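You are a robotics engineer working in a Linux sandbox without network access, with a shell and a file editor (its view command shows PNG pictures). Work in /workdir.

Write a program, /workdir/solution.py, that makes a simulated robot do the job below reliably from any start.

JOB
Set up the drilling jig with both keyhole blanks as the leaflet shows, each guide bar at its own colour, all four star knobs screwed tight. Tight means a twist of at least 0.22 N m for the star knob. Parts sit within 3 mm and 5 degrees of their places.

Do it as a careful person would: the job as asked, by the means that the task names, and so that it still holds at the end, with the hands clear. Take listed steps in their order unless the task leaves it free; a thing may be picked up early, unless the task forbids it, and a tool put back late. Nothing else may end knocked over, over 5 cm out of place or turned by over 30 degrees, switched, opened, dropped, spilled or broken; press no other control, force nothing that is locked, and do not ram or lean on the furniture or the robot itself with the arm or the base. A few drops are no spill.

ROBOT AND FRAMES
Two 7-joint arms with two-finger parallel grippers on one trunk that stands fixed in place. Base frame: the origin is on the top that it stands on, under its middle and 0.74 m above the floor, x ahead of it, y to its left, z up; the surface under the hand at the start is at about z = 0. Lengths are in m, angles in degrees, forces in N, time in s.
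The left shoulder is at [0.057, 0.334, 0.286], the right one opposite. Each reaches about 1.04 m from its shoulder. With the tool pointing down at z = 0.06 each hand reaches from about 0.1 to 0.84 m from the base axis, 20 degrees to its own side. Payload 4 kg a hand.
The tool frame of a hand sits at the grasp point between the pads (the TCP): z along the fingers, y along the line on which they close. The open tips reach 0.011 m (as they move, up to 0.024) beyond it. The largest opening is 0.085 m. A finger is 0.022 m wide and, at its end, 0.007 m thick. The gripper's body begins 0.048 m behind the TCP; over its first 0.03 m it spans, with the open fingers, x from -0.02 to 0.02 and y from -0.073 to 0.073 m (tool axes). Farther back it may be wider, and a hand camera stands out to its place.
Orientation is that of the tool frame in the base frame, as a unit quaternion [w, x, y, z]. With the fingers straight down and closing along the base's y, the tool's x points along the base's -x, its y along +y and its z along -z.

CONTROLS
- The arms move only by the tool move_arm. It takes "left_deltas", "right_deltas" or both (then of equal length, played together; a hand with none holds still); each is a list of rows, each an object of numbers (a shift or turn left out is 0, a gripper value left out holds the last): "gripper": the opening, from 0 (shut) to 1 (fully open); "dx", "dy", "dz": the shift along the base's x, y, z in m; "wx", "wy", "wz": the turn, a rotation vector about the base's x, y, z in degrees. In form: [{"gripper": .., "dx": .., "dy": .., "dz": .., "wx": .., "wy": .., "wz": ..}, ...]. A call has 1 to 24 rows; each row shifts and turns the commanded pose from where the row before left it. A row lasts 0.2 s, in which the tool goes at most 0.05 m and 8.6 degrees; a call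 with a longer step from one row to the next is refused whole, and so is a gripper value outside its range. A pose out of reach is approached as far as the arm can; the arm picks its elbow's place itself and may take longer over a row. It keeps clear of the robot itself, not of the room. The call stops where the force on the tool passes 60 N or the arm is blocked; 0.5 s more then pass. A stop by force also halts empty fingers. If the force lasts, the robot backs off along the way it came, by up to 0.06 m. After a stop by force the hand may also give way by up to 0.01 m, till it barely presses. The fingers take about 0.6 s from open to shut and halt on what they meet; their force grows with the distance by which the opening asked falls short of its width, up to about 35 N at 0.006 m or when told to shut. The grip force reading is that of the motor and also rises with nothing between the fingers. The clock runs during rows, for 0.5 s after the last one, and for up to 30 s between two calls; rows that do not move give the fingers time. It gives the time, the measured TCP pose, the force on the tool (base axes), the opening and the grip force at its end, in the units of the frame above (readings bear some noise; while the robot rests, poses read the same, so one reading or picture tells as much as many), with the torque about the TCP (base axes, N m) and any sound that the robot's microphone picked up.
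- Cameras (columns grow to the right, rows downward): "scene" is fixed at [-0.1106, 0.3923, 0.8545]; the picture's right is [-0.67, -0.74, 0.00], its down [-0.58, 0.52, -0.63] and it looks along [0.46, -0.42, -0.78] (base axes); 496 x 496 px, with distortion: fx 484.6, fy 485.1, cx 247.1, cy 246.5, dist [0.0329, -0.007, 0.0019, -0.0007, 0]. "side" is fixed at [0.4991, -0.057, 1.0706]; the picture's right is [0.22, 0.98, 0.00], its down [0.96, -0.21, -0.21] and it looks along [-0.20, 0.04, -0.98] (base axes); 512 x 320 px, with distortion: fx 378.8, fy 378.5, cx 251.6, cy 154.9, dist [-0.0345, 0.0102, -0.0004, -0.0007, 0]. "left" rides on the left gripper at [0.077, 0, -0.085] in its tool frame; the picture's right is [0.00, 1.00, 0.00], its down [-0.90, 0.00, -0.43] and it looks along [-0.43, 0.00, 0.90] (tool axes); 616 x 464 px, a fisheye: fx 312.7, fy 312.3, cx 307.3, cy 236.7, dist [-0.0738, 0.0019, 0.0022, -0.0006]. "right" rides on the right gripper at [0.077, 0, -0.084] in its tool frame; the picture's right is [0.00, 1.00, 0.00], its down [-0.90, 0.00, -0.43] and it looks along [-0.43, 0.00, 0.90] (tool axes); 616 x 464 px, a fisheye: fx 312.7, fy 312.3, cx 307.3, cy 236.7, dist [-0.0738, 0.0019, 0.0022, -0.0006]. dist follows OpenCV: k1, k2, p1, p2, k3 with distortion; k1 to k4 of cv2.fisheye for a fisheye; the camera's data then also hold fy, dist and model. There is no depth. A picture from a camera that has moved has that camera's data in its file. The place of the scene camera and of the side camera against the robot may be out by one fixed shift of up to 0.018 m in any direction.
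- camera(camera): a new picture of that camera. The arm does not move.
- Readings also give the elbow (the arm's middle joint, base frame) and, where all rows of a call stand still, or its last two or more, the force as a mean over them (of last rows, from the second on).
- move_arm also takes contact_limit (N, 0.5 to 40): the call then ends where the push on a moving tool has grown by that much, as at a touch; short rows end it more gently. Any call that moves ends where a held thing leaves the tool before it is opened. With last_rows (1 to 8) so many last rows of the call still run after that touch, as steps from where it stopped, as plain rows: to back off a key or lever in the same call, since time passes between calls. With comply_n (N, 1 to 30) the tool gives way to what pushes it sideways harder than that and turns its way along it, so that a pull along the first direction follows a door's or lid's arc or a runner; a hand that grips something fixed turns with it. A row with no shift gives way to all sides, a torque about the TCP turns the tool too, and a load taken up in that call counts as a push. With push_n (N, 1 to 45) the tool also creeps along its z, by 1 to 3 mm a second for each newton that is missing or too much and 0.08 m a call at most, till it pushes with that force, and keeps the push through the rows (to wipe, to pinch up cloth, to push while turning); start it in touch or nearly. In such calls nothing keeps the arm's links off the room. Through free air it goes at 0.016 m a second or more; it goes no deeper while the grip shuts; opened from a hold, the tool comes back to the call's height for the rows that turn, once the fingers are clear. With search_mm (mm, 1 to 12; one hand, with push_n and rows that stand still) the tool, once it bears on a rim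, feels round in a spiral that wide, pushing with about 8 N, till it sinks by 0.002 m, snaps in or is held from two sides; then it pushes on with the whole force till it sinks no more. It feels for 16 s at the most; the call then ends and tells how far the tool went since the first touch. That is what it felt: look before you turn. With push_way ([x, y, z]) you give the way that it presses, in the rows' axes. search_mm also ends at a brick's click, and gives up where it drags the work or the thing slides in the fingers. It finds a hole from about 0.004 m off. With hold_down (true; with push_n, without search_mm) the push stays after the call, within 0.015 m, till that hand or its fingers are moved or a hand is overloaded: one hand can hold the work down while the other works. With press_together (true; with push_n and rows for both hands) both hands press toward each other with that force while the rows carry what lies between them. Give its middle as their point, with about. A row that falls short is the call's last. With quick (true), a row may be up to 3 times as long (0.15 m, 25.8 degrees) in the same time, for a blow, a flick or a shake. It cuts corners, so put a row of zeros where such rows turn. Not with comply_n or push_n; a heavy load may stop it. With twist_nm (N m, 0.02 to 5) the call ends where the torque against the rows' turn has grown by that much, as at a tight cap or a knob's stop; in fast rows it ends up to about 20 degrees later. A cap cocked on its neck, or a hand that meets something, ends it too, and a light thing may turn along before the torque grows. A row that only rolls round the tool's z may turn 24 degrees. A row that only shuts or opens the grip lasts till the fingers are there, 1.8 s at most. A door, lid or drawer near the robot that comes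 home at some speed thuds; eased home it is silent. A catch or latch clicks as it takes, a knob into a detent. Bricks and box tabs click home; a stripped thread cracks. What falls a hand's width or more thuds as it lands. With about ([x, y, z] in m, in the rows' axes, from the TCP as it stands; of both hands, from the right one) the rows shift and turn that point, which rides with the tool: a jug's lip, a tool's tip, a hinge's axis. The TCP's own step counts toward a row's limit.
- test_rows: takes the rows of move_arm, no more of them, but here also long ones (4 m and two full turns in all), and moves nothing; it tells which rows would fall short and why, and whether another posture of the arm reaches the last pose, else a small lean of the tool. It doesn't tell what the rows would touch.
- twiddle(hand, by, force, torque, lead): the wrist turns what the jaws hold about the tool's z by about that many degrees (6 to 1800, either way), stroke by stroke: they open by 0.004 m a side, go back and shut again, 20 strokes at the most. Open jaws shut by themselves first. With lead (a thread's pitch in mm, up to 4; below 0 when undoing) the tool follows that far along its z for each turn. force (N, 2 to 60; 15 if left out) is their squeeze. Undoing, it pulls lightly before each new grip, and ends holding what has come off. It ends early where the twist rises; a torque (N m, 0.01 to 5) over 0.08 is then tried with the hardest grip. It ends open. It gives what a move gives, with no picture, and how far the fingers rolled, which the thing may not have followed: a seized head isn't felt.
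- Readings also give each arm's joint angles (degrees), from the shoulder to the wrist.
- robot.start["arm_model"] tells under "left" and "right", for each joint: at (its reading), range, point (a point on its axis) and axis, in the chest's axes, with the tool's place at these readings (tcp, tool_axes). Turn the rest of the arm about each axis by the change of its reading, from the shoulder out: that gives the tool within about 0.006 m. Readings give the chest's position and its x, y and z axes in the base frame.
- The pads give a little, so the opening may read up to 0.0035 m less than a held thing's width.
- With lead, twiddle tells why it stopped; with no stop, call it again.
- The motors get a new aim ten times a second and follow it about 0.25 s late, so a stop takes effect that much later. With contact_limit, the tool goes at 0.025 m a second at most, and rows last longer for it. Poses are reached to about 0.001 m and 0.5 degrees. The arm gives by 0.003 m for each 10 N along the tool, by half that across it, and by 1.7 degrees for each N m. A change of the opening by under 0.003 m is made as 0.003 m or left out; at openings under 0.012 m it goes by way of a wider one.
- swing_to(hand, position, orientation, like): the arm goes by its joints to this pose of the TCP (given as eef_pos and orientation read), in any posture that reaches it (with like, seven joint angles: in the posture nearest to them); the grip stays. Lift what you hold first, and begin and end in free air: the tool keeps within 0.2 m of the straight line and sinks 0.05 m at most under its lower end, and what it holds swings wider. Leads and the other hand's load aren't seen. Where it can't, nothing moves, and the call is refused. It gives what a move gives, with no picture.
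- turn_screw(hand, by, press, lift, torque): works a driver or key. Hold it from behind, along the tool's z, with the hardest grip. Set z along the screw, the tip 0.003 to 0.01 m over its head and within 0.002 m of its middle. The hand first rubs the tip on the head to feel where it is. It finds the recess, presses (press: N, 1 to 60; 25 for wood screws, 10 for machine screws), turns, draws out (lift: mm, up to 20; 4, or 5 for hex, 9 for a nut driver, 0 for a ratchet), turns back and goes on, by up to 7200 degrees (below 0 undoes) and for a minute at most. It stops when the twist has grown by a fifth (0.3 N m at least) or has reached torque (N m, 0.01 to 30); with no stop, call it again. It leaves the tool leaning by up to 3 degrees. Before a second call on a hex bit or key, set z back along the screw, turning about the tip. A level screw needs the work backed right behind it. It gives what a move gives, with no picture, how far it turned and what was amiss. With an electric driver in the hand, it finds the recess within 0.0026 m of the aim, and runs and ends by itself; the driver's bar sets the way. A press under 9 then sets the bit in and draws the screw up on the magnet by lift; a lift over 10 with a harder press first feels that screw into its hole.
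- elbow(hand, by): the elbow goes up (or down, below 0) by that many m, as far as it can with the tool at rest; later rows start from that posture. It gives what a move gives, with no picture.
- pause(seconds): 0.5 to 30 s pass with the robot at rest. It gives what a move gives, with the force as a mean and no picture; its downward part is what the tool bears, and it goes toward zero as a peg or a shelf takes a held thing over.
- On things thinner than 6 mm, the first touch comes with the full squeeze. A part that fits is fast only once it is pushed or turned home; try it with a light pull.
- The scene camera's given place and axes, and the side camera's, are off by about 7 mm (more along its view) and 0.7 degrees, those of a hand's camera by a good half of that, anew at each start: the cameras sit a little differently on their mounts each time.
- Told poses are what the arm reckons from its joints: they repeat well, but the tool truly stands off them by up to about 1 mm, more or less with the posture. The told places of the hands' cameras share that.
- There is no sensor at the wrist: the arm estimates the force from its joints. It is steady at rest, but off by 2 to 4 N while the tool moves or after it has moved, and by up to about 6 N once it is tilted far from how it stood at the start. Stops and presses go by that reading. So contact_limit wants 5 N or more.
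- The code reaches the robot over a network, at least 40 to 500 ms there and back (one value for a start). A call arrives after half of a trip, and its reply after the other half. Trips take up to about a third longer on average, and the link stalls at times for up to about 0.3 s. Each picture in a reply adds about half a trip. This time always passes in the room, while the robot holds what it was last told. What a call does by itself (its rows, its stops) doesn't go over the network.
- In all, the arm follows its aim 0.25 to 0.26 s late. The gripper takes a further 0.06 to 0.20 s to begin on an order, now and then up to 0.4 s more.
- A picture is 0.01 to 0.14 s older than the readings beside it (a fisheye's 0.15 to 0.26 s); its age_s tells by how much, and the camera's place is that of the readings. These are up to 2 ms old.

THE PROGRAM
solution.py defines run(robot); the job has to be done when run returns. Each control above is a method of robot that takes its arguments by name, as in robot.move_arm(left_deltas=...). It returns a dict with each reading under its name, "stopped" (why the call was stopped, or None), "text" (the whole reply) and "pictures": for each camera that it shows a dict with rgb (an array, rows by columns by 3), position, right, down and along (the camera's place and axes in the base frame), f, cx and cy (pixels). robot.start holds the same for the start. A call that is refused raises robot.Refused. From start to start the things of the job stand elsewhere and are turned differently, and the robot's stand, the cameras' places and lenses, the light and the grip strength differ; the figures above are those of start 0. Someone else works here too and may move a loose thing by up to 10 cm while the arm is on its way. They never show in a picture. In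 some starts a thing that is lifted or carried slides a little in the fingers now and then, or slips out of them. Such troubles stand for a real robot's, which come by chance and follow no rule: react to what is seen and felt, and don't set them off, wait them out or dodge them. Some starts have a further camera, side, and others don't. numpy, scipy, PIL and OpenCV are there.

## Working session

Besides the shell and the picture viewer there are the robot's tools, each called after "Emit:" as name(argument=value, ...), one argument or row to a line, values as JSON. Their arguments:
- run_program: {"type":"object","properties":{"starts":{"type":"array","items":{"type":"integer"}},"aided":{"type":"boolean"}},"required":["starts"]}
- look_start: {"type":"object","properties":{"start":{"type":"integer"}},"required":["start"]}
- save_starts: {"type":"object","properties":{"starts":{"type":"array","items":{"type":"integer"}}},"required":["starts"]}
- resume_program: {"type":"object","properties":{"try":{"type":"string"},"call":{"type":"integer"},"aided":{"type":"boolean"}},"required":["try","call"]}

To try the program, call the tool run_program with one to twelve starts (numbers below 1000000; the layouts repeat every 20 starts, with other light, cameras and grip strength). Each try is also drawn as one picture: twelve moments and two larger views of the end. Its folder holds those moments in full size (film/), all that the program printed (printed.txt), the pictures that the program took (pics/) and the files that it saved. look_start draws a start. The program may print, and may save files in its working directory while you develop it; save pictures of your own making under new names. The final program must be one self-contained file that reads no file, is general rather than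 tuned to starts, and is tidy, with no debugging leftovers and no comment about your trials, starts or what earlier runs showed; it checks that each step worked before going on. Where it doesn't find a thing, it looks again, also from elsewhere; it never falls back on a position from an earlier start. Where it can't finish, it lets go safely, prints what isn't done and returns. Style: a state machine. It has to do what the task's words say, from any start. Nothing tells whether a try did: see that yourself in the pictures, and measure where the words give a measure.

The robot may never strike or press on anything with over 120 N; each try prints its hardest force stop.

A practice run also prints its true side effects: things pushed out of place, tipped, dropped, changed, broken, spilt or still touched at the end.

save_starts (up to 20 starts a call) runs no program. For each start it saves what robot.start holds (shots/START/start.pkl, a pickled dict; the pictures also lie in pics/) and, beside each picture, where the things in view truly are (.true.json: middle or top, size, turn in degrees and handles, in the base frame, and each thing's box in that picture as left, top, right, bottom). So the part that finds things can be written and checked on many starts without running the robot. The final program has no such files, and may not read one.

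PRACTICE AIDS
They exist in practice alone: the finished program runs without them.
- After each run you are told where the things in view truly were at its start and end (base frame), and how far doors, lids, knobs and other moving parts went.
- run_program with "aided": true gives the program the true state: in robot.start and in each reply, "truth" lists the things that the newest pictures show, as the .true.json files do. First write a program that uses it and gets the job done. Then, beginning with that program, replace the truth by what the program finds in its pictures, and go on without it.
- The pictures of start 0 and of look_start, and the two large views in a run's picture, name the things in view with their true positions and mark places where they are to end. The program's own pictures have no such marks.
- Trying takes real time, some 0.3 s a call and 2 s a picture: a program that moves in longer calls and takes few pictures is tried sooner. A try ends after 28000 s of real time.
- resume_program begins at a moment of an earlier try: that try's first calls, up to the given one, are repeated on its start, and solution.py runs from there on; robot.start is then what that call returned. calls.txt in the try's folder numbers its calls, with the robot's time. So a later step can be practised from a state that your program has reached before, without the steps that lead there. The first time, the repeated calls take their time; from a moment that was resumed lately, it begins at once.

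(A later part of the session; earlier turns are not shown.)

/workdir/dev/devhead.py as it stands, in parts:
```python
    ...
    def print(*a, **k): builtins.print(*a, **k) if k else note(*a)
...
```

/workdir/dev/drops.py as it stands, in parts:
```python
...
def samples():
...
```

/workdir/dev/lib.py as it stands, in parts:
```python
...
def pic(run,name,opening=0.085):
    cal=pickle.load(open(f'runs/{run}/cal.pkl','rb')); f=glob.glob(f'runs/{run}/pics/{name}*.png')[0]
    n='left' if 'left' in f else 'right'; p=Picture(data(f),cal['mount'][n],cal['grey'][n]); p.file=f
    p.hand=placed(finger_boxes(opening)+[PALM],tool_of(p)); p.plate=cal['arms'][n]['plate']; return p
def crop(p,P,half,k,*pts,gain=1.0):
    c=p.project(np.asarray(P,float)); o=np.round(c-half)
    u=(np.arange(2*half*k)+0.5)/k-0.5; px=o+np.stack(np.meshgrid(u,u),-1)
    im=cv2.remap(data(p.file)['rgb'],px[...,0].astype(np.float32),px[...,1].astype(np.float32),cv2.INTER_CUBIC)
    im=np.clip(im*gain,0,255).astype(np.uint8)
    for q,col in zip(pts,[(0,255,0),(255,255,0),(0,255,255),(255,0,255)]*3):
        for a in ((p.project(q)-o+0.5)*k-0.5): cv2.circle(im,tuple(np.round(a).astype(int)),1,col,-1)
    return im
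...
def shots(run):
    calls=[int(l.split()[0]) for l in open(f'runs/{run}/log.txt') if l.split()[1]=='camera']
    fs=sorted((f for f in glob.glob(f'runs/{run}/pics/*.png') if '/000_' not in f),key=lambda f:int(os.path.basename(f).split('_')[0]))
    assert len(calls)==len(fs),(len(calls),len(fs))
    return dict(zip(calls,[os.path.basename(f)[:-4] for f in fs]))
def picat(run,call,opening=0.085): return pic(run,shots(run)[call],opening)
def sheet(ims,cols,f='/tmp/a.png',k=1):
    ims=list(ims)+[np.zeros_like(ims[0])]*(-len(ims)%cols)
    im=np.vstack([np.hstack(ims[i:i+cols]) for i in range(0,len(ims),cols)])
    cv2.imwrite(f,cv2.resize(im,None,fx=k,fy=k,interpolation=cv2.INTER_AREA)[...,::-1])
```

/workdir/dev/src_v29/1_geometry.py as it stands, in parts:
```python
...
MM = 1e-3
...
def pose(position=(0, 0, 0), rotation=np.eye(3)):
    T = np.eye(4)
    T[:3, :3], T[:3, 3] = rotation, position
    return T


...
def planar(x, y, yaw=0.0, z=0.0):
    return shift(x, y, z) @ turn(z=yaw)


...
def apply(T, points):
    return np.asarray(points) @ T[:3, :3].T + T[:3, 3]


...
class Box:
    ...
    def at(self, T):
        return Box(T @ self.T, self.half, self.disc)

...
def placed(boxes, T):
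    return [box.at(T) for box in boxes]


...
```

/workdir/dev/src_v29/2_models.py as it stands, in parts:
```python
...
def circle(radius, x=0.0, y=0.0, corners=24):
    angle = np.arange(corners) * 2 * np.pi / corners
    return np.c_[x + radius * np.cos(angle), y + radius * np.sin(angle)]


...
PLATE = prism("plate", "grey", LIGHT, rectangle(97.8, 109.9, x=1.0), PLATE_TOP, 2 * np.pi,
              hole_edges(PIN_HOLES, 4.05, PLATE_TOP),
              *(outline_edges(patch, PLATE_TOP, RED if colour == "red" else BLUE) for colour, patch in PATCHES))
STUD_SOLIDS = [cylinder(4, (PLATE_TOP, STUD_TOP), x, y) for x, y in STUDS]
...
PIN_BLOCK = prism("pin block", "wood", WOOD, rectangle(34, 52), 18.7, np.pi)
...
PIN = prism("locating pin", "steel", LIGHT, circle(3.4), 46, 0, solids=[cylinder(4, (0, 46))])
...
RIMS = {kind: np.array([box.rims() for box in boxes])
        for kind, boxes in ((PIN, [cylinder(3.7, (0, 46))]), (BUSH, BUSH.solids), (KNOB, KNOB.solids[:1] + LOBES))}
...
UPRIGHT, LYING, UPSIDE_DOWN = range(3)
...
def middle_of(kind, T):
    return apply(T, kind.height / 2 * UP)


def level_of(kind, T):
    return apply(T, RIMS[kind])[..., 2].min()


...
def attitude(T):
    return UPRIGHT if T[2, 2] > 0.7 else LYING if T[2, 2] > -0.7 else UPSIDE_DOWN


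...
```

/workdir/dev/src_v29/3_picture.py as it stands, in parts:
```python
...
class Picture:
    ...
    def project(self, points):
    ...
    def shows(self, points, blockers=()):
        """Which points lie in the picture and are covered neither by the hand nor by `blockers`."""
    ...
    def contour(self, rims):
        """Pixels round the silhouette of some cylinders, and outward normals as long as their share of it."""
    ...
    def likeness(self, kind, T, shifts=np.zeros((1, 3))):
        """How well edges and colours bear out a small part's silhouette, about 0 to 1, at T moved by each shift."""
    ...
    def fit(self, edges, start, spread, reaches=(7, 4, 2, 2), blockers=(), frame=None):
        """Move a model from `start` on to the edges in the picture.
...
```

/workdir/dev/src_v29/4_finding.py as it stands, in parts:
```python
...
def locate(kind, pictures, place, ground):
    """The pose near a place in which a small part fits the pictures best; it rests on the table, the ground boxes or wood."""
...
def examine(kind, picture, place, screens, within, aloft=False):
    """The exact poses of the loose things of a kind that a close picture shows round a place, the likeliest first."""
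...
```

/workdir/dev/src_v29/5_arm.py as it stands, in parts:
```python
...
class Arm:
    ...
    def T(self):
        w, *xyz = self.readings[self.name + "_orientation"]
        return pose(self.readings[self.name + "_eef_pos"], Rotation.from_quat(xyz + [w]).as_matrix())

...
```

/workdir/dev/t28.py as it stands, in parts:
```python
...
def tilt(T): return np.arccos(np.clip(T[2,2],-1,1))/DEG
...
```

```bash
cd /workdir; cat dev/t28.py; grep -n "" runs/029_start87/notes.txt | sed -n 45,140p | cut -c1-170
```

```text
import sys;sys.path.insert(0,'dev')
from drops import *
def note(*a): pass
import lib; lib.note=note
def tilt(T): return np.arccos(np.clip(T[2,2],-1,1))/DEG
def draw(kind,p,T,txt):
    c=middle_of(kind,T); im=crop(p,c,45,2,gain=1.5); o=np.round(p.project(c)-45)
    for q in (p.contour(apply(T,RIMS[kind]))[0][::2]-o+0.5)*2-0.5: cv2.circle(im,tuple(np.round(q).astype(int)),0,(0,255,0),-1)
    cv2.putText(im,txt,(3,14),0,0.5,(0,255,0)); return im
if __name__=='__main__':
  A=samples(); ims=[]; rg=np.random.default_rng(0)
  for i,s in enumerate(A):
    kind=s['kind']
    if sys.argv[1] not in kind.name or i in (0,6): continue
    ps=[pic(s['run'],f) for f in s['files']]; ground=placed(PLATE.solids+STUD_SOLIDS,ps[0].plate)
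    if kind is PIN:
        ground+=[b.at(T) for T in examine(PIN_BLOCK,ps[0],s['place'],ground) for b in PIN_BLOCK.solids]
    t0=time.time(); hits=spot(kind,ps[0],Grid(s['place'],0.13,MM),ground,0.3); t1=time.time()
    if kind is KNOB:
        if not hits: print(i,'none'); continue
        c=min(hits,key=lambda h:apart(h[1],pose(s['place']))-0.1*h[0])[1][:3,3]+[0,0,.014]
    else: c=np.array(s['truth']['centre'])
    k=[j for j,h in enumerate(hits) if apart(h[1],pose(c))<0.012]
    start=hits[k[0]][1][:3,3] if k else c+rg.uniform(-0.006,0.006,3)
    one=locate(kind,ps[1:2] if kind is not KNOB else ps[:1],start,ground)
    ps=[p for p in ps if p.shows(c[None])[0]]; t2=time.time()
    fit=locate(kind,ps,start,ground); T=fit.pose
    print(i,s['where'],f"hit {k[:1]} {hits[k[0]][0] if k else 0:.2f}/{len(hits)} best {hits[0][0] if hits else 0:.2f} | one {one.score:.2f} t{tilt(one.pose):.0f} l{level_of(kind,one.pose)*1e3:.0f} | {len(ps)} {fit.score:.2f} err {mm(middle_of(kind,T)-c)} level {level_of(kind,T)*1e3:.1f} tilt {tilt(T):.0f}/{s['truth']['tilt'] if s['truth'] else ''}",f"{t1-t0:.1f} {time.time()-t2:.1f}s",flush=True)
    ims+=[draw(kind,p,T,f"{i} {fit.score:.2f}") for p in ps[-2:]]
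  cv2.imwrite(f'/tmp/{sys.argv[1]}.png',tile(ims,8)[...,::-1])
45:   gripped 8.0 off [0.2 0.1 -0.0][-0.0 0.0 0.2]
46:   at seat [0.2 0.1 -0.1] 1.00 263 open 8.0 call 203
47:   down [0.4 0.1 0.5] [0.3 -0.2 0.2] F [-0.8  1.9  0.1]
48:   felt -0.2 True
49:== 5 locating pin call 210
50:   pin block [479.9 -24.9 0.0][-0.0 -0.0 -179.7] 0.95 86
51:no locating pin is known of; looking over the table again
52:   pin block [479.8 -25.2 -0.1][-0.0 0.0 0.1] 0.97 86
53:   locating pin [337.9 -2.9 3.7][0.0 90.0 0.0] 0.54 1
54:   locating pin [337.8 -3.1 3.7][0.0 90.0 0.0] 0.53 1
55:   locating pin [490.7 -25.9 22.3][96.4 46.7 -96.4] 1.05 1
56:   locating pin [489.0 -25.5 22.3][95.9 47.2 -95.9] 1.02 1
57:   studied 3 [475.0 -43.7 23.9] tilt 90 level 20.2 0.97
58:MAKE_ROOM: no hand can take the locating pin from where it is
59:   recover call 295 at [120.6 69.4 280.8][10.1 9.2 -96.7] open 85.1
60:   locating pin [335.8 1.6 3.7][0.0 90.0 0.0] 0.58 1
61:   locating pin [491.0 -25.5 22.3][96.1 47.0 -96.1] 1.04 1
62:   locating pin [381.4 2.0 3.7][127.0 0.7 -127.0] 0.58 1
63:   locating pin [505.0 -32.2 22.7][-69.0 69.4 69.0] 0.69 1
64:   locating pin [384.3 -216.6 3.7][127.0 0.7 -127.0] 0.49 1
65:   locating pin [453.1 -176.6 3.7][69.6 69.1 -69.6] 0.67 1
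66:   locating pin [525.5 -176.2 3.7][69.4 69.2 -69.4] 0.79 1
67:   locating pin [524.1 -217.4 3.7][-69.8 69.0 69.8] 0.49 1
68:   locating pin [395.9 -302.2 3.4][-41.0 55.7 64.4] 0.73 1
69:   locating pin [390.7 -285.9 0.0][0.0 0.0 -2.7] 0.84 1
70:   studied 3 [380.8 -302.2 22.7] tilt 90 level 19.0 0.33
71:STUDY: that is no locating pin, or it has been moved
72:   recover call 323 at [294.9 -199.7 100.7][-10.9 8.5 106.3] open 85.1
73:   locating pin [390.1 -285.9 0.0][0.0 0.0 5.5] 0.90 1
74:   locating pin [341.3 -223.4 22.7][0.0 90.0 0.0] 0.76 1
75:   locating pin [524.4 -172.8 3.7][70.0 68.8 -70.0] 0.69 1
76:   locating pin [524.3 -140.7 3.7][69.8 68.9 -69.8] 0.70 1
77:   locating pin [524.6 -213.1 3.7][-70.5 68.5 70.5] 0.50 1
78:   locating pin [396.2 -302.4 3.4][-41.6 55.4 65.2] 0.66 1
79:   locating pin [545.9 -190.3 3.7][69.4 69.2 -69.4] 0.98 1
80:   studied 1 [546.2 -226.4 3.7] tilt 90 level 0.0 0.97
81:MAKE_ROOM: no hand can take the locating pin from where it is
82:   recover call 367 at [524.5 -150.1 100.6][17.7 2.3 -164.6] open 85.1
83:   locating pin [524.4 -171.2 3.7][69.6 69.1 -69.6] 0.50 1
84:   locating pin [487.7 -23.3 22.3][95.2 47.9 -95.2] 1.03 1
85:   locating pin [545.6 -185.2 3.7][68.9 69.5 -68.9] 0.99 1
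86:   studied 1 [545.9 -227.9 3.7] tilt 90 level 0.0 0.98
87:MAKE_ROOM: no hand can take the locating pin from where it is
88:   recover call 406 at [522.1 -137.8 100.7][17.9 1.2 -171.0] open 85.1
89:   locating pin [524.4 -211.4 3.7][-69.6 69.1 69.6] 0.51 1
90:   locating pin [487.2 -23.2 22.3][94.9 48.3 -94.9] 1.04 1
91:   locating pin [545.9 -184.0 3.7][69.4 69.2 -69.4] 0.99 1
92:   studied 1 [545.9 -222.6 3.7] tilt 90 level 0.0 0.98
93:MAKE_ROOM: no hand can take the locating pin from where it is
94:   recover call 444 at [523.6 -113.9 101.5][-17.7 1.7 164.6] open 85.1
95:   locating pin [524.4 -173.2 3.7][69.6 69.1 -69.6] 0.50 1
96:   locating pin [546.2 -184.7 3.7][69.4 69.2 -69.4] 0.98 1
97:   studied 1 [546.2 -223.3 3.7] tilt 90 level 0.0 0.99
98:MAKE_ROOM: no hand can take the locating pin from where it is
99:   recover call 483 at [522.0 -135.7 101.4][18.4 1.0 -172.5] open 85.1
100:   locating pin [524.1 -213.2 3.7][-69.6 69.1 69.6] 0.51 1
101:   locating pin [487.1 -22.9 22.3][94.7 48.4 -94.7] 1.02 1
102:   locating pin [545.6 -182.2 3.7][68.9 69.5 -68.9] 1.00 1
103:   studied 1 [546.2 -223.2 3.7] tilt 90 level 0.0 0.97
104:MAKE_ROOM: no hand can take the locating pin from where it is
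105:   recover call 522 at [520.0 -131.8 100.6][18.5 1.2 -174.7] open 85.1
106:   locating pin [524.2 -168.1 3.7][69.3 69.3 -69.3] 0.51 1
107:   locating pin [487.4 -23.3 22.3][95.2 47.9 -95.2] 1.04 1
108:   locating pin [545.6 -183.8 3.7][68.9 69.5 -68.9] 0.98 1
109:   studied 1 [545.9 -223.3 3.7] tilt 90 level 0.0 0.98
110:MAKE_ROOM: no hand can take the locating pin from where it is
111:   recover call 561 at [521.5 -137.7 100.8][18.0 1.7 -169.9] open 85.1
112:   locating pin [524.4 -172.1 3.7][69.6 69.1 -69.6] 0.54 1
113:   locating pin [487.1 -22.7 22.3][94.7 48.4 -94.7] 1.02 1
114:   locating pin [545.9 -186.5 3.7][69.4 69.2 -69.4] 0.99 1
115:   studied 1 [546.2 -227.1 3.7] tilt 90 level 0.0 0.99
116:MAKE_ROOM: no hand can take the locating pin from where it is
117:   recover call 600 at [521.9 -129.5 100.6][-18.8 0.4 177.7] open 85.1
118:   locating pin [516.5 -179.5 3.4][50.7 50.5 -79.5] 0.47 1
119:   locating pin [460.0 -60.3 22.3][-41.8 82.8 41.8] 1.02 1
120:   locating pin [546.0 -233.1 3.7][-69.6 69.1 69.6] 1.00 1
121:   studied 1 [546.2 -228.4 3.7] tilt 90 level 0.0 0.99
122:MAKE_ROOM: no hand can take the locating pin from where it is
123:   recover call 639 at [523.1 -127.6 101.6][-18.2 0.9 173.8] open 85.1
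124:   locating pin [524.4 -174.8 3.7][69.6 69.1 -69.6] 0.47 1
125:   locating pin [487.8 -23.2 22.3][95.2 47.9 -95.2] 1.04 1
126:   locating pin [545.7 -186.5 3.7][68.9 69.5 -68.9] 0.98 1
127:   studied 1 [546.3 -225.1 3.7] tilt 90 level 0.0 0.98
128:MAKE_ROOM: no hand can take the locating pin from where it is
129:   recover call 678 at [522.0 -136.6 100.5][17.7 0.9 -172.7] open 85.1
130:   locating pin [524.5 -211.4 3.7][-69.8 69.0 69.8] 0.51 1
131:   locating pin [487.7 -24.0 22.3][95.9 47.2 -95.9] 1.03 1
132:   locating pin [545.6 -183.5 3.7][68.9 69.5 -68.9] 0.98 1
133:   studied 1 [545.9 -223.6 3.7] tilt 90 level 0.0 0.98
134:MAKE_ROOM: no hand can take the locating pin from where it is
135:   recover call 716 at [521.0 -135.7 101.1][18.6 1.4 -171.2] open 85.1
136:Not done: locating pin, backing strip, backing strip, keyhole blank, keyhole blank, red guide bar, blue guide bar, drill bush, drill bush, drill bush, drill bush, sta
```

```bash
cd /workdir; cat > dev/t39.py <<'E'
import sys;sys.path.insert(0,'dev')
from drops import *
def note(*a): pass
def prof(ps,T):
    ax=T[:3,2]*[1,1,0]
    return likeness(PIN,ps,T,np.outer([-30,-23,-15,0,15,23,30],ax)*MM)
run='029_start87'; S=shots(run); print([n for n in S if 250<n<370])
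block=planar(.4799,-.0249)
for calls,pl in (([258],(.475,-.0437,.02)),([263],(.475,-.0437,.02)),([268],(.475,-.0437,.02)),([258,263,268],(.475,-.0437,.02))):
    ps=[picat(run,n) for n in calls]; g=placed(PLATE.solids+STUD_SOLIDS,ps[0].plate)+placed(PIN_BLOCK.solids,block)
    f=locate(PIN,ps,np.array(pl),g); print('true',calls,round(f.score,2),prof(ps,f.pose))
for n in [n for n in S if 320<n<368]:
  for pl in ((.546,-.21,0),(.525,-.195,0)):
    p=picat(run,n)
    if p.shows(np.array([pl]))[0]:
        f=locate(PIN,[p],np.array(pl),g); print('false',n,pl,round(f.score,2),attitude(f.pose),prof([p],f.pose))
for i,s in enumerate(samples()):
    if s['kind'] is PIN and s['truth'] and i not in (0,6):
        ps=[pic(s['run'],f) for f in s['files']]; g=placed(PLATE.solids+STUD_SOLIDS,ps[0].plate)
        g+=[b.at(T) for T in examine(PIN_BLOCK,ps[0],s['place'],g) for b in PIN_BLOCK.solids]
        c=np.array(s['truth']['centre'])
        for q in ([ps[1]],[p for p in ps if p.shows(c[None])[0]]):
            f=locate(PIN,q,c,g); print(i,s['where'],len(q),round(f.score,2),attitude(f.pose),prof(q,f.pose),flush=True)
E
python3 dev/t39.py 2>&1 | grep -v '^   '
```

```text
[254, 258, 263, 268, 273, 278, 282, 286, 291, 295, 299, 303, 308, 313, 318, 323, 328, 333, 338, 343, 348, 353, 357, 362, 367]
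true [258] 1.05 [0.284 0.469 0.6   1.046 0.588 0.394 0.202]
true [263] 1.02 [0.348 0.485 0.644 1.022 0.59  0.388 0.249]
true [268] 1.02 [0.267 0.413 0.545 1.02  0.589 0.367 0.173]
true [258, 263, 268] 0.98 [0.284 0.431 0.571 1.022 0.567 0.358 0.168]
false 323 (0.546, -0.21, 0) 0.63 1 [ 0.154  0.235 -0.017  0.74   0.113  0.216  0.036]
false 323 (0.525, -0.195, 0) 0.88 1 [0.673 0.724 0.786 0.882 0.551 0.419 0.324]
false 328 (0.546, -0.21, 0) 0.69 1 [0.49  0.552 0.605 0.686 0.639 0.576 0.513]
false 328 (0.525, -0.195, 0) 0.7 1 [0.594 0.582 0.605 0.695 0.346 0.22  0.214]
false 333 (0.546, -0.21, 0) 0.98 1 [0.938 0.955 0.976 0.98  0.851 0.741 0.652]
false 333 (0.525, -0.195, 0) 0.5 1 [0.468 0.461 0.441 0.504 0.271 0.132 0.141]
false 338 (0.546, -0.21, 0) 0.94 1 [0.718 0.844 0.885 0.938 0.84  0.697 0.574]
false 338 (0.525, -0.195, 0) 0.49 1 [0.427 0.418 0.422 0.494 0.207 0.229 0.193]
false 343 (0.546, -0.21, 0) 0.78 1 [0.188 0.11  0.001 0.889 0.132 0.173 0.072]
false 343 (0.525, -0.195, 0) 0.68 1 [0.165 0.084 0.029 0.789 0.181 0.121 0.074]
false 348 (0.546, -0.21, 0) 0.64 1 [0.517 0.56  0.587 0.637 0.457 0.381 0.289]
false 348 (0.525, -0.195, 0) 0.76 1 [0.559 0.588 0.693 0.873 0.283 0.044 0.013]
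false 353 (0.546, -0.21, 0) 0.86 1 [0.454 0.571 0.692 0.864 0.676 0.642 0.538]
false 353 (0.525, -0.195, 0) 0.57 1 [0.513 0.504 0.521 0.569 0.348 0.151 0.145]
false 357 (0.546, -0.21, 0) 0.82 1 [0.189 0.096 0.044 0.926 0.207 0.119 0.09 ]
false 357 (0.525, -0.195, 0) 0.81 1 [0.149 0.114 0.057 0.921 0.175 0.132 0.116]
false 362 (0.546, -0.21, 0) 0.95 1 [0.849 0.903 0.933 0.952 0.692 0.562 0.453]
false 362 (0.525, -0.195, 0) 0.53 1 [0.479 0.504 0.518 0.533 0.297 0.233 0.06 ]
false 367 (0.546, -0.21, 0) 0.63 1 [0.409 0.459 0.508 0.631 0.563 0.55  0.552]
false 367 (0.525, -0.195, 0) 0.59 1 [0.234 0.367 0.497 0.589 0.534 0.507 0.391]
Traceback (most recent call last):
  File "/workdir/dev/t39.py", line 20, in <module>
TypeError: examine() missing 1 required positional argument: 'within'
```

```bash
cd /workdir; sed -i "s/examine(PIN_BLOCK,ps\[0\],s\['place'\],g)/list(examine(PIN_BLOCK,ps[0],s['place'],g,0.15))[:1]/" dev/t39.py; cat > dev/t40.py <<'E'
import sys;sys.path.insert(0,'dev')
from t28 import *
run='029_start87'; ims=[]
for n in (323,333,343,353,357,362):
    p=picat(run,n); g=placed(PLATE.solids+STUD_SOLIDS,p.plate)
    for pl in ((.546,-.21,0),(.525,-.195,0)):
        f=locate(PIN,[p],np.array(pl),g); im=crop(p,middle_of(PIN,f.pose),70,2); o=np.round(p.project(middle_of(PIN,f.pose))-70)
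        for q in (p.contour(apply(f.pose,RIMS[PIN]))[0][::2]-o+0.5)*2-0.5: cv2.circle(im,tuple(np.round(q).astype(int)),0,(255,0,0),-1)
        cv2.putText(im,f"{n} {f.score:.2f} t{tilt(f.pose):.0f} l{level_of(PIN,f.pose)*1e3:.0f}",(3,14),0,0.5,(0,255,0)); ims.append(im)
sheet(ims,4)
E
python3 dev/t40.py | grep -v '^   '; python3 dev/t39.py 2>&1 | grep -v '^   ' | tail -n +26
```

```text
1 near 1 0.9 0 [0.904 0.904 0.904 0.904 0.904 0.904 0.904]
1 near 3 0.79 0 [0.791 0.791 0.791 0.791 0.791 0.791 0.791]
2 mat 1 0.9 1 [0.26  0.396 0.568 0.897 0.492 0.328 0.184]
2 mat 3 0.89 1 [0.259 0.397 0.557 0.885 0.488 0.324 0.182]
3 plate 1 0.9 1 [0.091 0.274 0.521 0.902 0.488 0.351 0.226]
3 plate 3 0.87 1 [0.049 0.215 0.448 0.872 0.503 0.35  0.202]
4 near 1 1.1 1 [0.549 0.609 0.689 1.099 0.648 0.446 0.284]
4 near 3 1.11 1 [0.575 0.64  0.719 1.108 0.634 0.437 0.273]
16 near 1 1.07 1 [0.211 0.384 0.578 1.066 0.574 0.412 0.242]
16 near 3 1.06 1 [0.153 0.316 0.571 1.063 0.552 0.337 0.181]
17 near 1 1.02 1 [0.163 0.307 0.556 1.021 0.556 0.361 0.227]
17 near 3 1.04 1 [0.149 0.333 0.552 1.045 0.563 0.332 0.163]
18 mat 1 0.72 0 [0.723 0.723 0.723 0.723 0.723 0.723 0.723]
18 mat 3 0.74 0 [0.749 0.749 0.749 0.749 0.749 0.749 0.749]
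19 plate 1 0.85 1 [0.246 0.337 0.5   0.85  0.465 0.319 0.187]
19 plate 3 0.85 1 [0.25  0.351 0.504 0.852 0.447 0.289 0.151]
20 near 1 0.92 0 [0.918 0.918 0.918 0.918 0.918 0.918 0.918]
20 near 3 0.89 1 [0.281 0.457 0.613 0.941 0.53  0.355 0.209]
33 near 1 0.92 0 [0.916 0.916 0.916 0.916 0.916 0.916 0.916]
33 near 3 0.81 0 [0.815 0.815 0.815 0.815 0.815 0.815 0.815]
34 near 1 0.99 1 [0.139 0.325 0.528 0.994 0.548 0.408 0.243]
34 near 3 0.98 1 [0.101 0.294 0.504 0.98  0.537 0.368 0.192]
46 near 1 0.99 1 [0.4   0.505 0.65  0.991 0.611 0.401 0.186]
46 near 3 0.95 1 [0.285 0.407 0.563 0.955 0.582 0.375 0.162]
47 near 1 0.7 1 [0.143 0.327 0.58  0.738 0.416 0.312 0.155]
47 near 3 0.65 1 [0.072 0.18  0.287 0.699 0.386 0.223 0.146]
48 mat 1 0.88 1 [0.2   0.331 0.494 0.883 0.519 0.361 0.211]
48 mat 3 0.83 1 [0.159 0.312 0.475 0.845 0.473 0.289 0.135]
49 plate 1 0.93 1 [0.223 0.367 0.543 0.935 0.56  0.381 0.233]
49 plate 3 0.91 1 [0.2   0.343 0.518 0.907 0.561 0.376 0.253]
50 near 1 1.03 1 [0.189 0.322 0.506 1.028 0.613 0.478 0.374]
50 near 3 0.96 1 [0.137 0.268 0.447 0.982 0.592 0.494 0.397]
61 near 1 0.97 1 [0.159 0.336 0.542 0.967 0.656 0.511 0.391]
61 near 3 0.9 1 [0.089 0.242 0.463 0.906 0.624 0.495 0.369]
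62 near 1 0.8 0 [0.802 0.802 0.802 0.802 0.802 0.802 0.802]
62 near 3 0.77 0 [0.775 0.775 0.775 0.775 0.775 0.775 0.775]
63 mat 1 0.86 0 [0.855 0.855 0.855 0.855 0.855 0.855 0.855]
63 mat 3 0.72 0 [0.72 0.72 0.72 0.72 0.72 0.72 0.72]
64 plate 1 0.82 1 [0.2   0.32  0.454 0.82  0.495 0.34  0.193]
64 plate 3 0.85 1 [0.236 0.365 0.51  0.847 0.479 0.327 0.193]
65 near 1 0.99 1 [0.327 0.433 0.617 0.986 0.635 0.466 0.343]
65 near 3 0.94 1 [0.238 0.357 0.583 0.953 0.589 0.401 0.267]
75 near 1 0.87 1 [0.2   0.346 0.555 0.908 0.638 0.423 0.231]
75 near 3 0.9 1 [0.173 0.358 0.545 0.967 0.526 0.301 0.138]
76 near 1 1.02 1 [0.271 0.469 0.622 1.02  0.604 0.406 0.229]
76 near 3 0.97 1 [0.247 0.435 0.593 0.974 0.59  0.393 0.231]
```

View /tmp/a.png

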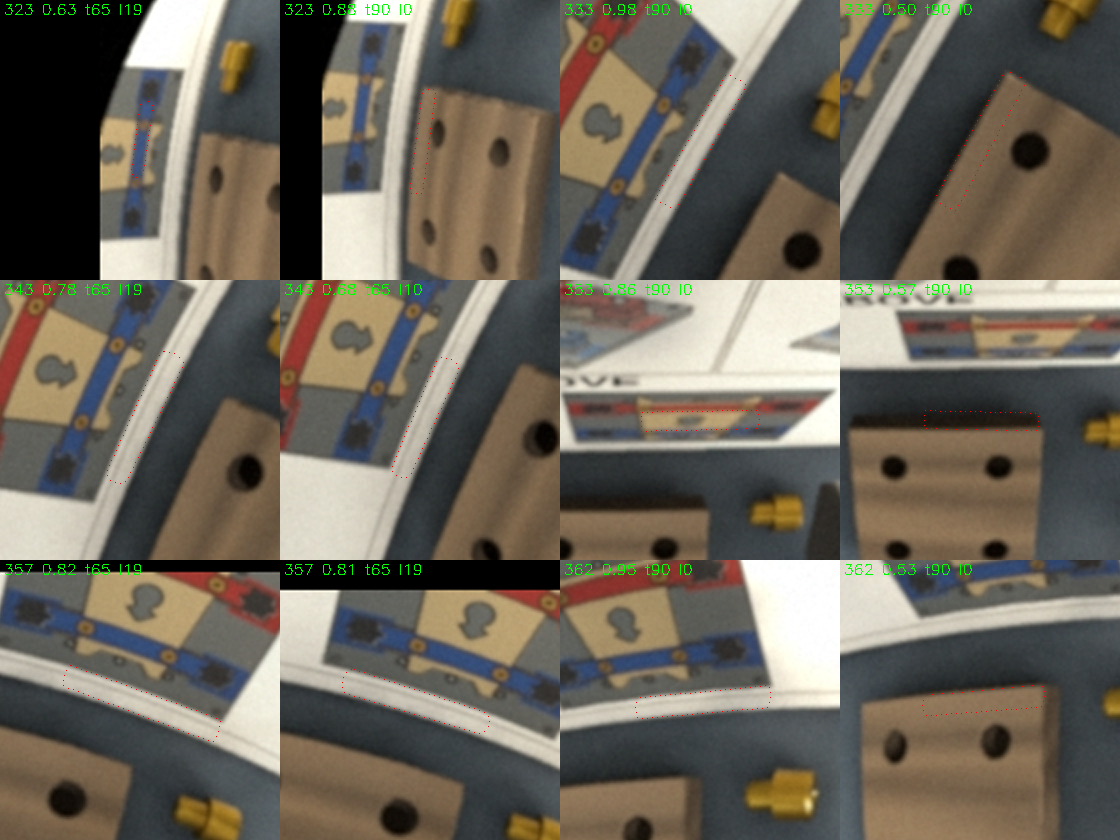

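```bash
cd /workdir; python3 - <<'E'
import sys; sys.path.insert(0,'dev'); from sub import sub
sub('4','''def locate(kind, pictures, place, ground):''','''def distinct(kind, pictures, fit):
    """A fit's score, less what a long straight edge would give as well: a lying pin has to have ends."""
    if kind is not PIN or attitude(fit.pose) != LYING:
        return fit.score
    beyond = likeness(kind, pictures, fit.pose, np.outer([-0.5, 0.5], kind.height * fit.pose[:3, 2])).max()
    return min(fit.score, 2.5 * (fit.score - beyond))


def locate(kind, pictures, place, ground):''')
sub('4','''    return max((fit._replace(score=fit.score - doubt) for fit, doubt in fits),''','''    return max((fit._replace(score=distinct(kind, pictures, fit) - doubt) for fit, doubt in fits),''')
E
python3 dev/t39.py 2>&1 | grep -v '^   ' | cut -d'[' -f1-2 | awk '{ $NF=""; print }' | cut -c1-48 | paste - - - 
```

```text
[254, 258, 263, 268, 273, 278, 282, 286, 291, 29	true [258] 	true [263] 
true [268] 	true [258, 263, 268] 	false 323 (0.546, -0.21, 0) 0.11 1 [0.475 0.515 
false 323 (0.525, -0.195, 0) 0.4 1 [0.673 0.724 	false 328 (0.546, -0.21, 0) 0.28 1 [0.49 0.552 0	false 328 (0.525, -0.195, 0) 0.34 1 [0.326 0.408
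false 333 (0.546, -0.21, 0) 0.19 0 [0.194 0.194 	false 333 (0.525, -0.195, 0) 0.34 1 [0.235 0.293	false 338 (0.546, -0.21, 0) 0.24 1 [0.718 0.844 
false 338 (0.525, -0.195, 0) 0.32 1 [0.28 0.325 	false 343 (0.546, -0.21, 0) 0.39 1 [0.544 0.648 	false 343 (0.525, -0.195, 0) 0.23 1 [ 0.107 -0.0
false 348 (0.546, -0.21, 0) 0.19 1 [0.517 0.56 0	false 348 (0.525, -0.195, 0) 0.22 1 [0.559 0.588	false 353 (0.546, -0.21, 0) 0.55 1 [0.454 0.571 
false 353 (0.525, -0.195, 0) 0.21 1 [-0. 0.002 0	false 357 (0.546, -0.21, 0) 0.51 1 [0.189 0.096 	false 357 (0.525, -0.195, 0) 0.24 1 [0.421 0.449
false 362 (0.546, -0.21, 0) 0.3 0 [0.296 0.296 0	false 362 (0.525, -0.195, 0) 0.32 1 [0.151 0.268	false 367 (0.546, -0.21, 0) 0.28 1 [0.457 0.513 
false 367 (0.525, -0.195, 0) 0.4 1 [0.242 0.388 	1 near 1 0.9 0 [0.904 0.904 0.904 0.904 0.904 0.	1 near 3 0.79 0 [0.791 0.791 0.791 0.791 0.791 0
2 mat 1 0.9 1 [0.26 0.396 0.568 0.897 0.492 0.32	2 mat 3 0.89 1 [0.259 0.397 0.557 0.885 0.488 0.	3 plate 1 0.9 1 [0.091 0.274 0.521 0.902 0.488 0
3 plate 3 0.87 1 [0.049 0.215 0.448 0.872 0.503 	4 near 1 1.1 1 [0.549 0.609 0.689 1.099 0.648 0.	4 near 3 1.11 1 [0.575 0.64 0.719 1.108 0.634 0.
16 near 1 1.07 1 [0.211 0.384 0.578 1.066 0.574 	16 near 3 1.06 1 [0.153 0.316 0.571 1.063 0.552 	17 near 1 1.02 1 [0.163 0.307 0.556 1.021 0.556 
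17 near 3 1.04 1 [0.149 0.333 0.552 1.045 0.563 	18 mat 1 0.72 0 [0.723 0.723 0.723 0.723 0.723 0	18 mat 3 0.74 0 [0.749 0.749 0.749 0.749 0.749 0
19 plate 1 0.85 1 [0.246 0.337 0.5 0.85 0.465 0.	19 plate 3 0.85 1 [0.25 0.351 0.504 0.852 0.447 	20 near 1 0.92 0 [0.918 0.918 0.918 0.918 0.918 
20 near 3 0.89 1 [0.281 0.457 0.613 0.941 0.53 0	33 near 1 0.92 0 [0.916 0.916 0.916 0.916 0.916 	33 near 3 0.81 0 [0.815 0.815 0.815 0.815 0.815 
34 near 1 0.99 1 [0.139 0.325 0.528 0.994 0.548 	34 near 3 0.98 1 [0.101 0.294 0.504 0.98 0.537 0	46 near 1 0.99 1 [0.4 0.505 0.65 0.991 0.611 0.4
46 near 3 0.95 1 [0.285 0.407 0.563 0.955 0.582 	47 near 1 0.7 1 [0.143 0.327 0.58 0.738 0.416 0.	47 near 3 0.65 1 [0.072 0.18 0.287 0.699 0.386 0
48 mat 1 0.88 1 [0.2 0.331 0.494 0.883 0.519 0.3	48 mat 3 0.83 1 [0.159 0.312 0.475 0.845 0.473 0	49 plate 1 0.93 1 [0.223 0.367 0.543 0.935 0.56 
49 plate 3 0.91 1 [0.2 0.343 0.518 0.907 0.561 0	50 near 1 1.03 1 [0.189 0.322 0.506 1.028 0.613 	50 near 3 0.96 1 [0.137 0.268 0.447 0.982 0.592 
61 near 1 0.97 1 [0.159 0.336 0.542 0.967 0.656 	61 near 3 0.9 1 [0.089 0.242 0.463 0.906 0.624 0	62 near 1 0.8 0 [0.802 0.802 0.802 0.802 0.802 0
62 near 3 0.77 0 [0.775 0.775 0.775 0.775 0.775 	63 mat 1 0.86 0 [0.855 0.855 0.855 0.855 0.855 0	63 mat 3 0.72 0 [0.72 0.72 0.72 0.72 0.72 0.72 
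64 plate 1 0.82 1 [0.2 0.32 0.454 0.82 0.495 0.3	64 plate 3 0.85 1 [0.236 0.365 0.51 0.847 0.479 	65 near 1 0.99 1 [0.327 0.433 0.617 0.986 0.635 
65 near 3 0.94 1 [0.238 0.357 0.583 0.953 0.589 	75 near 1 0.87 1 [0.2 0.346 0.555 0.908 0.638 0.	75 near 3 0.9 1 [0.173 0.358 0.545 0.967 0.526 0
76 near 1 1.02 1 [0.271 0.469 0.622 1.02 0.604 0	76 near 3 0.97 1 [0.247 0.435 0.593 0.974 0.59 0	
```

```bash
cd /workdir; grep -n "" runs/029_start94/notes.txt | sed -n '/== 12/,$p' | cut -c1-150 | head -70; cat dev/mk6.py | head -30
```

```text
114:== 12 drill bush call 394
115:   drill bush [340.7 -29.7 0.0][0.0 0.0 4.4] 1.07 1
116:   studied 3 [341.0 -29.7 10.5] tilt 0 level 0.0 0.96
117:   plan left cost 5.2 grip [-7.0 0.0 35.1][0.0 -0.0 0.0]
118:   again [0.6 0.6 0.0][0.0 0.0 0.0] 0.95 1
119:   gripped 15.6 off [-0.5 -0.5 0.1][0.1 -0.2 -0.2]
120:   at seat [0.2 -0.3 0.2] 1.00 105 open 15.6 call 422
121:   down [-0.2 -0.2 0.1] [0.2 -0.0 0.4] F [0.1 2.9 1.7]
122:   felt -0.0 True
123:== 13 drill bush call 429
124:   drill bush [275.6 218.3 7.6][-71.7 67.7 71.7] 0.95 1
125:   studied 3 [274.7 229.1 7.6] tilt 88 level -0.0 0.93
126:   plan right cost 2.6 grip [-17.9 0.0 13.5][-127.3 -0.0 127.3] relay to [153.7 129.8 7.6][-110.4 29.6 110.4]
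127:   again [0.0 -2.1 0.2][1.6 0.0 -0.0] 0.95 1
128:   gripped 15.2 off [-0.4 -0.1 0.5][0.1 -0.0 0.2]
129:   set down [-0.1 0.5 0.5]
130:   drill bush [154.0 130.6 7.6][-111.4 28.1 111.4] 0.81 1
131:   studied 3 [144.5 135.6 7.6] tilt 90 level 0.0 0.81
132:   plan right cost 3.2 grip [-20.0 -0.0 28.7][-108.3 -0.0 143.8]
133:   again [0.0 0.1 -1.1][0.0 0.0 0.0] 0.84 1
134:   gripped 15.6 off [-0.2 0.1 0.6][0.1 -0.3 0.1]
135:   at seat [1.1 0.3 0.1] 0.89 84 open 15.6 call 497
136:   down [-0.0 0.1 -0.0] [-0.4 0.4 8.6] F [ 1.  -1.   0.8]
137:   down [-0.0 0.1 -0.0] [-0.6 0.3 8.6] F [ 0.8 -0.7  0.1]
138:   searched [1.2 0.1 0.0] [-0.2 -2.6 -1.3] F [ 0.7 -2.1  2.8]
139:   down [1.3 -0.0 0.1] [-0.8 -2.7 -1.5] F [ 0.  -2.7  6. ]
140:   felt -0.1 True
141:== 14 drill bush call 509
142:   drill bush [425.6 268.3 0.0][0.0 0.0 0.0] 1.12 1
143:   studied 3 [425.3 268.6 10.5] tilt 0 level 0.0 1.02
144:   plan right cost 3.0 grip [-0.0 0.0 35.1][0.0 -0.0 0.0]
145:   again [0.3 -0.1 0.0][0.0 0.0 0.0] 0.94 1
146:   gripped 16.0 off [0.1 0.3 -0.0][0.1 0.1 0.1]
147:   at seat [-0.0 -0.1 0.3] 0.99 159 open 16.0 call 537
148:   down [0.3 0.1 0.1] [0.3 0.4 -0.4] F [-0.9 -2.2  7.5]
149:   felt -0.1 True
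150:== 15 drill bush call 544
151:   drill bush [137.9 57.5 0.0][0.0 0.0 27.8] 1.10 1
152:   studied 3 [137.9 57.2 10.5] tilt 0 level 0.0 0.94
153:   plan right cost 2.4 grip [-0.0 0.0 35.1][0.0 -0.0 0.0]
154:   again [-0.7 0.4 0.0][0.0 0.0 4.4] 0.89 1
155:   gripped 16.0 off [0.2 -0.2 -0.1][-0.2 0.1 0.1]
156:LINE_UP: stopped on the way: stopped (right hand): the held thing left the tool; the commanded pose is now the measured one
157:   recover call 569 at [233.5 59.0 125.9][-0.1 0.5 -26.3] open 0.0
158:   drill bush [207.6 60.5 7.6][-127.0 0.5 127.0] 0.85 1
159:   drill bush [208.4 61.1 7.6][126.7 1.3 -126.7] 0.87 1
160:   studied 3 [197.6 60.6 7.6] tilt 88 level -0.0 0.78
161:   plan right cost 6.0 grip [-20.0 -0.0 26.7][-108.3 -0.0 143.8]
162:   again [-0.0 -0.9 -1.2][-1.6 -0.0 0.0] 0.92 1
163:   gripped 15.6 off [-0.2 0.2 0.2][0.1 0.0 -0.0]
164:   at seat [0.2 -1.8 -0.0] 0.95 58 open 15.6 call 606
165:   down [-0.1 -0.5 0.0] [0.4 -0.5 6.9] F [ 0.6 -1.4  1. ]
166:   down [-0.4 -0.3 -0.3] [0.3 -0.3 6.9] F [ 1.  -1.2  0.2]
167:   searched [0.0 -1.6 -2.3] [-0.8 0.4 2.4] F [ 0.7 -0.5  0. ]
168:   down [0.1 -1.6 -2.4] [-0.9 0.3 2.4] F [ 0.7 -1.4 -0.2]
169:   high 5.4
170:   high 1.7
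171:   felt 1.1 True
172:== 16 star knob call 621
173:   star knob [473.3 -91.0 0.0][0.0 0.0 75.4] 0.93 1
174:   studied 3 [473.3 -91.0 14.0] tilt 0 level 0.0 0.91
175:   plan right cost 0.5 grip [-0.0 0.0 41.8][0.0 -0.0 0.0]
176:   again [0.0 0.4 0.0][0.0 0.0 -1.2] 0.93 1
177:   gripped 30.0 off [-0.0 0.2 -0.1][-0.0 -0.1 0.1]
178:   at seat [0.5 -0.7 -0.7] 0.99 134 open 30.0 call 649
179:   down [-0.2 0.2 0.4] [0.2 -0.4 7.4] F [ 0.7 -0.2  2.3]
180:   turned [-1.0 -0.1 6.9] q7 -56
181:   pulled [-1.1 -0.1 6.9]
182:   twiddle [-0.1 -0.0 3.1] 840.0 None
183:   twiddle [-0.4 -0.1 -0.8] 710.0 None
# mk6.py RUN CK CALL ARM : resume with a knob in the hand over its seat; afterwards go round all knobs again
import sys,pickle
run,ck,call,arm=sys.argv[1:5]
d=pickle.load(open(f'runs/{run}/ck{ck}.pkl','rb')); d['n']=int(call); d['arm']=arm
open('dev/e6.py','w').write(f'''RESUME = {pickle.dumps(d)!r}
def run(robot):
    robot = Logged(robot); quiet(); job = Job(robot); d = pickle.loads(RESUME); c = job.cell
    robot.n = d['n']; c.plate, c.leaflets = d['plate'], [Box(*b) for b in d['leaflets']]
    for a in c.arms:
        a.__dict__.update(d['arms'][a.name]); a.parked = a.name != d['arm']
        if a.name == d['arm']: c.arm = a
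    while len(job.todo) > d['todo']:
        s = job.todo.pop(0); c.jig = c.jig + placed(s.kind.solids, s.seat)
    arm = c.arm; arm.shut = True; job.surveys = 1
    grip = upright_grips(KNOB)[0]; job.held = inverse(grip.tool)
    seat = c.plate @ job.step.seat
    goal = planar(*seat[:2, 3], heading(arm.T @ job.held), seat[2, 3])
    job.plan_made = Plan(0, arm, grip, goal, goal)
    job.run(State.LINE_UP)
    c.jig = c.jig[:-8]
    for s in LEAFLET_STEPS[-4:]:
        seat = c.plate @ s.seat
        job.todo = [s]; job.plan_made = p = best_plan(c, Sighting(seat, None, []), [(T, grip) for T in twins(KNOB, seat, 0)], twins(KNOB, seat, 0), screwing=True)
        job.home = p.arm.plate @ inverse(c.plate) @ p.goal @ grip.tool; job.above = 0
        job.regrip(); job.tighten(); job.let_go()
    job.todo = []; job.finish()
''')
```

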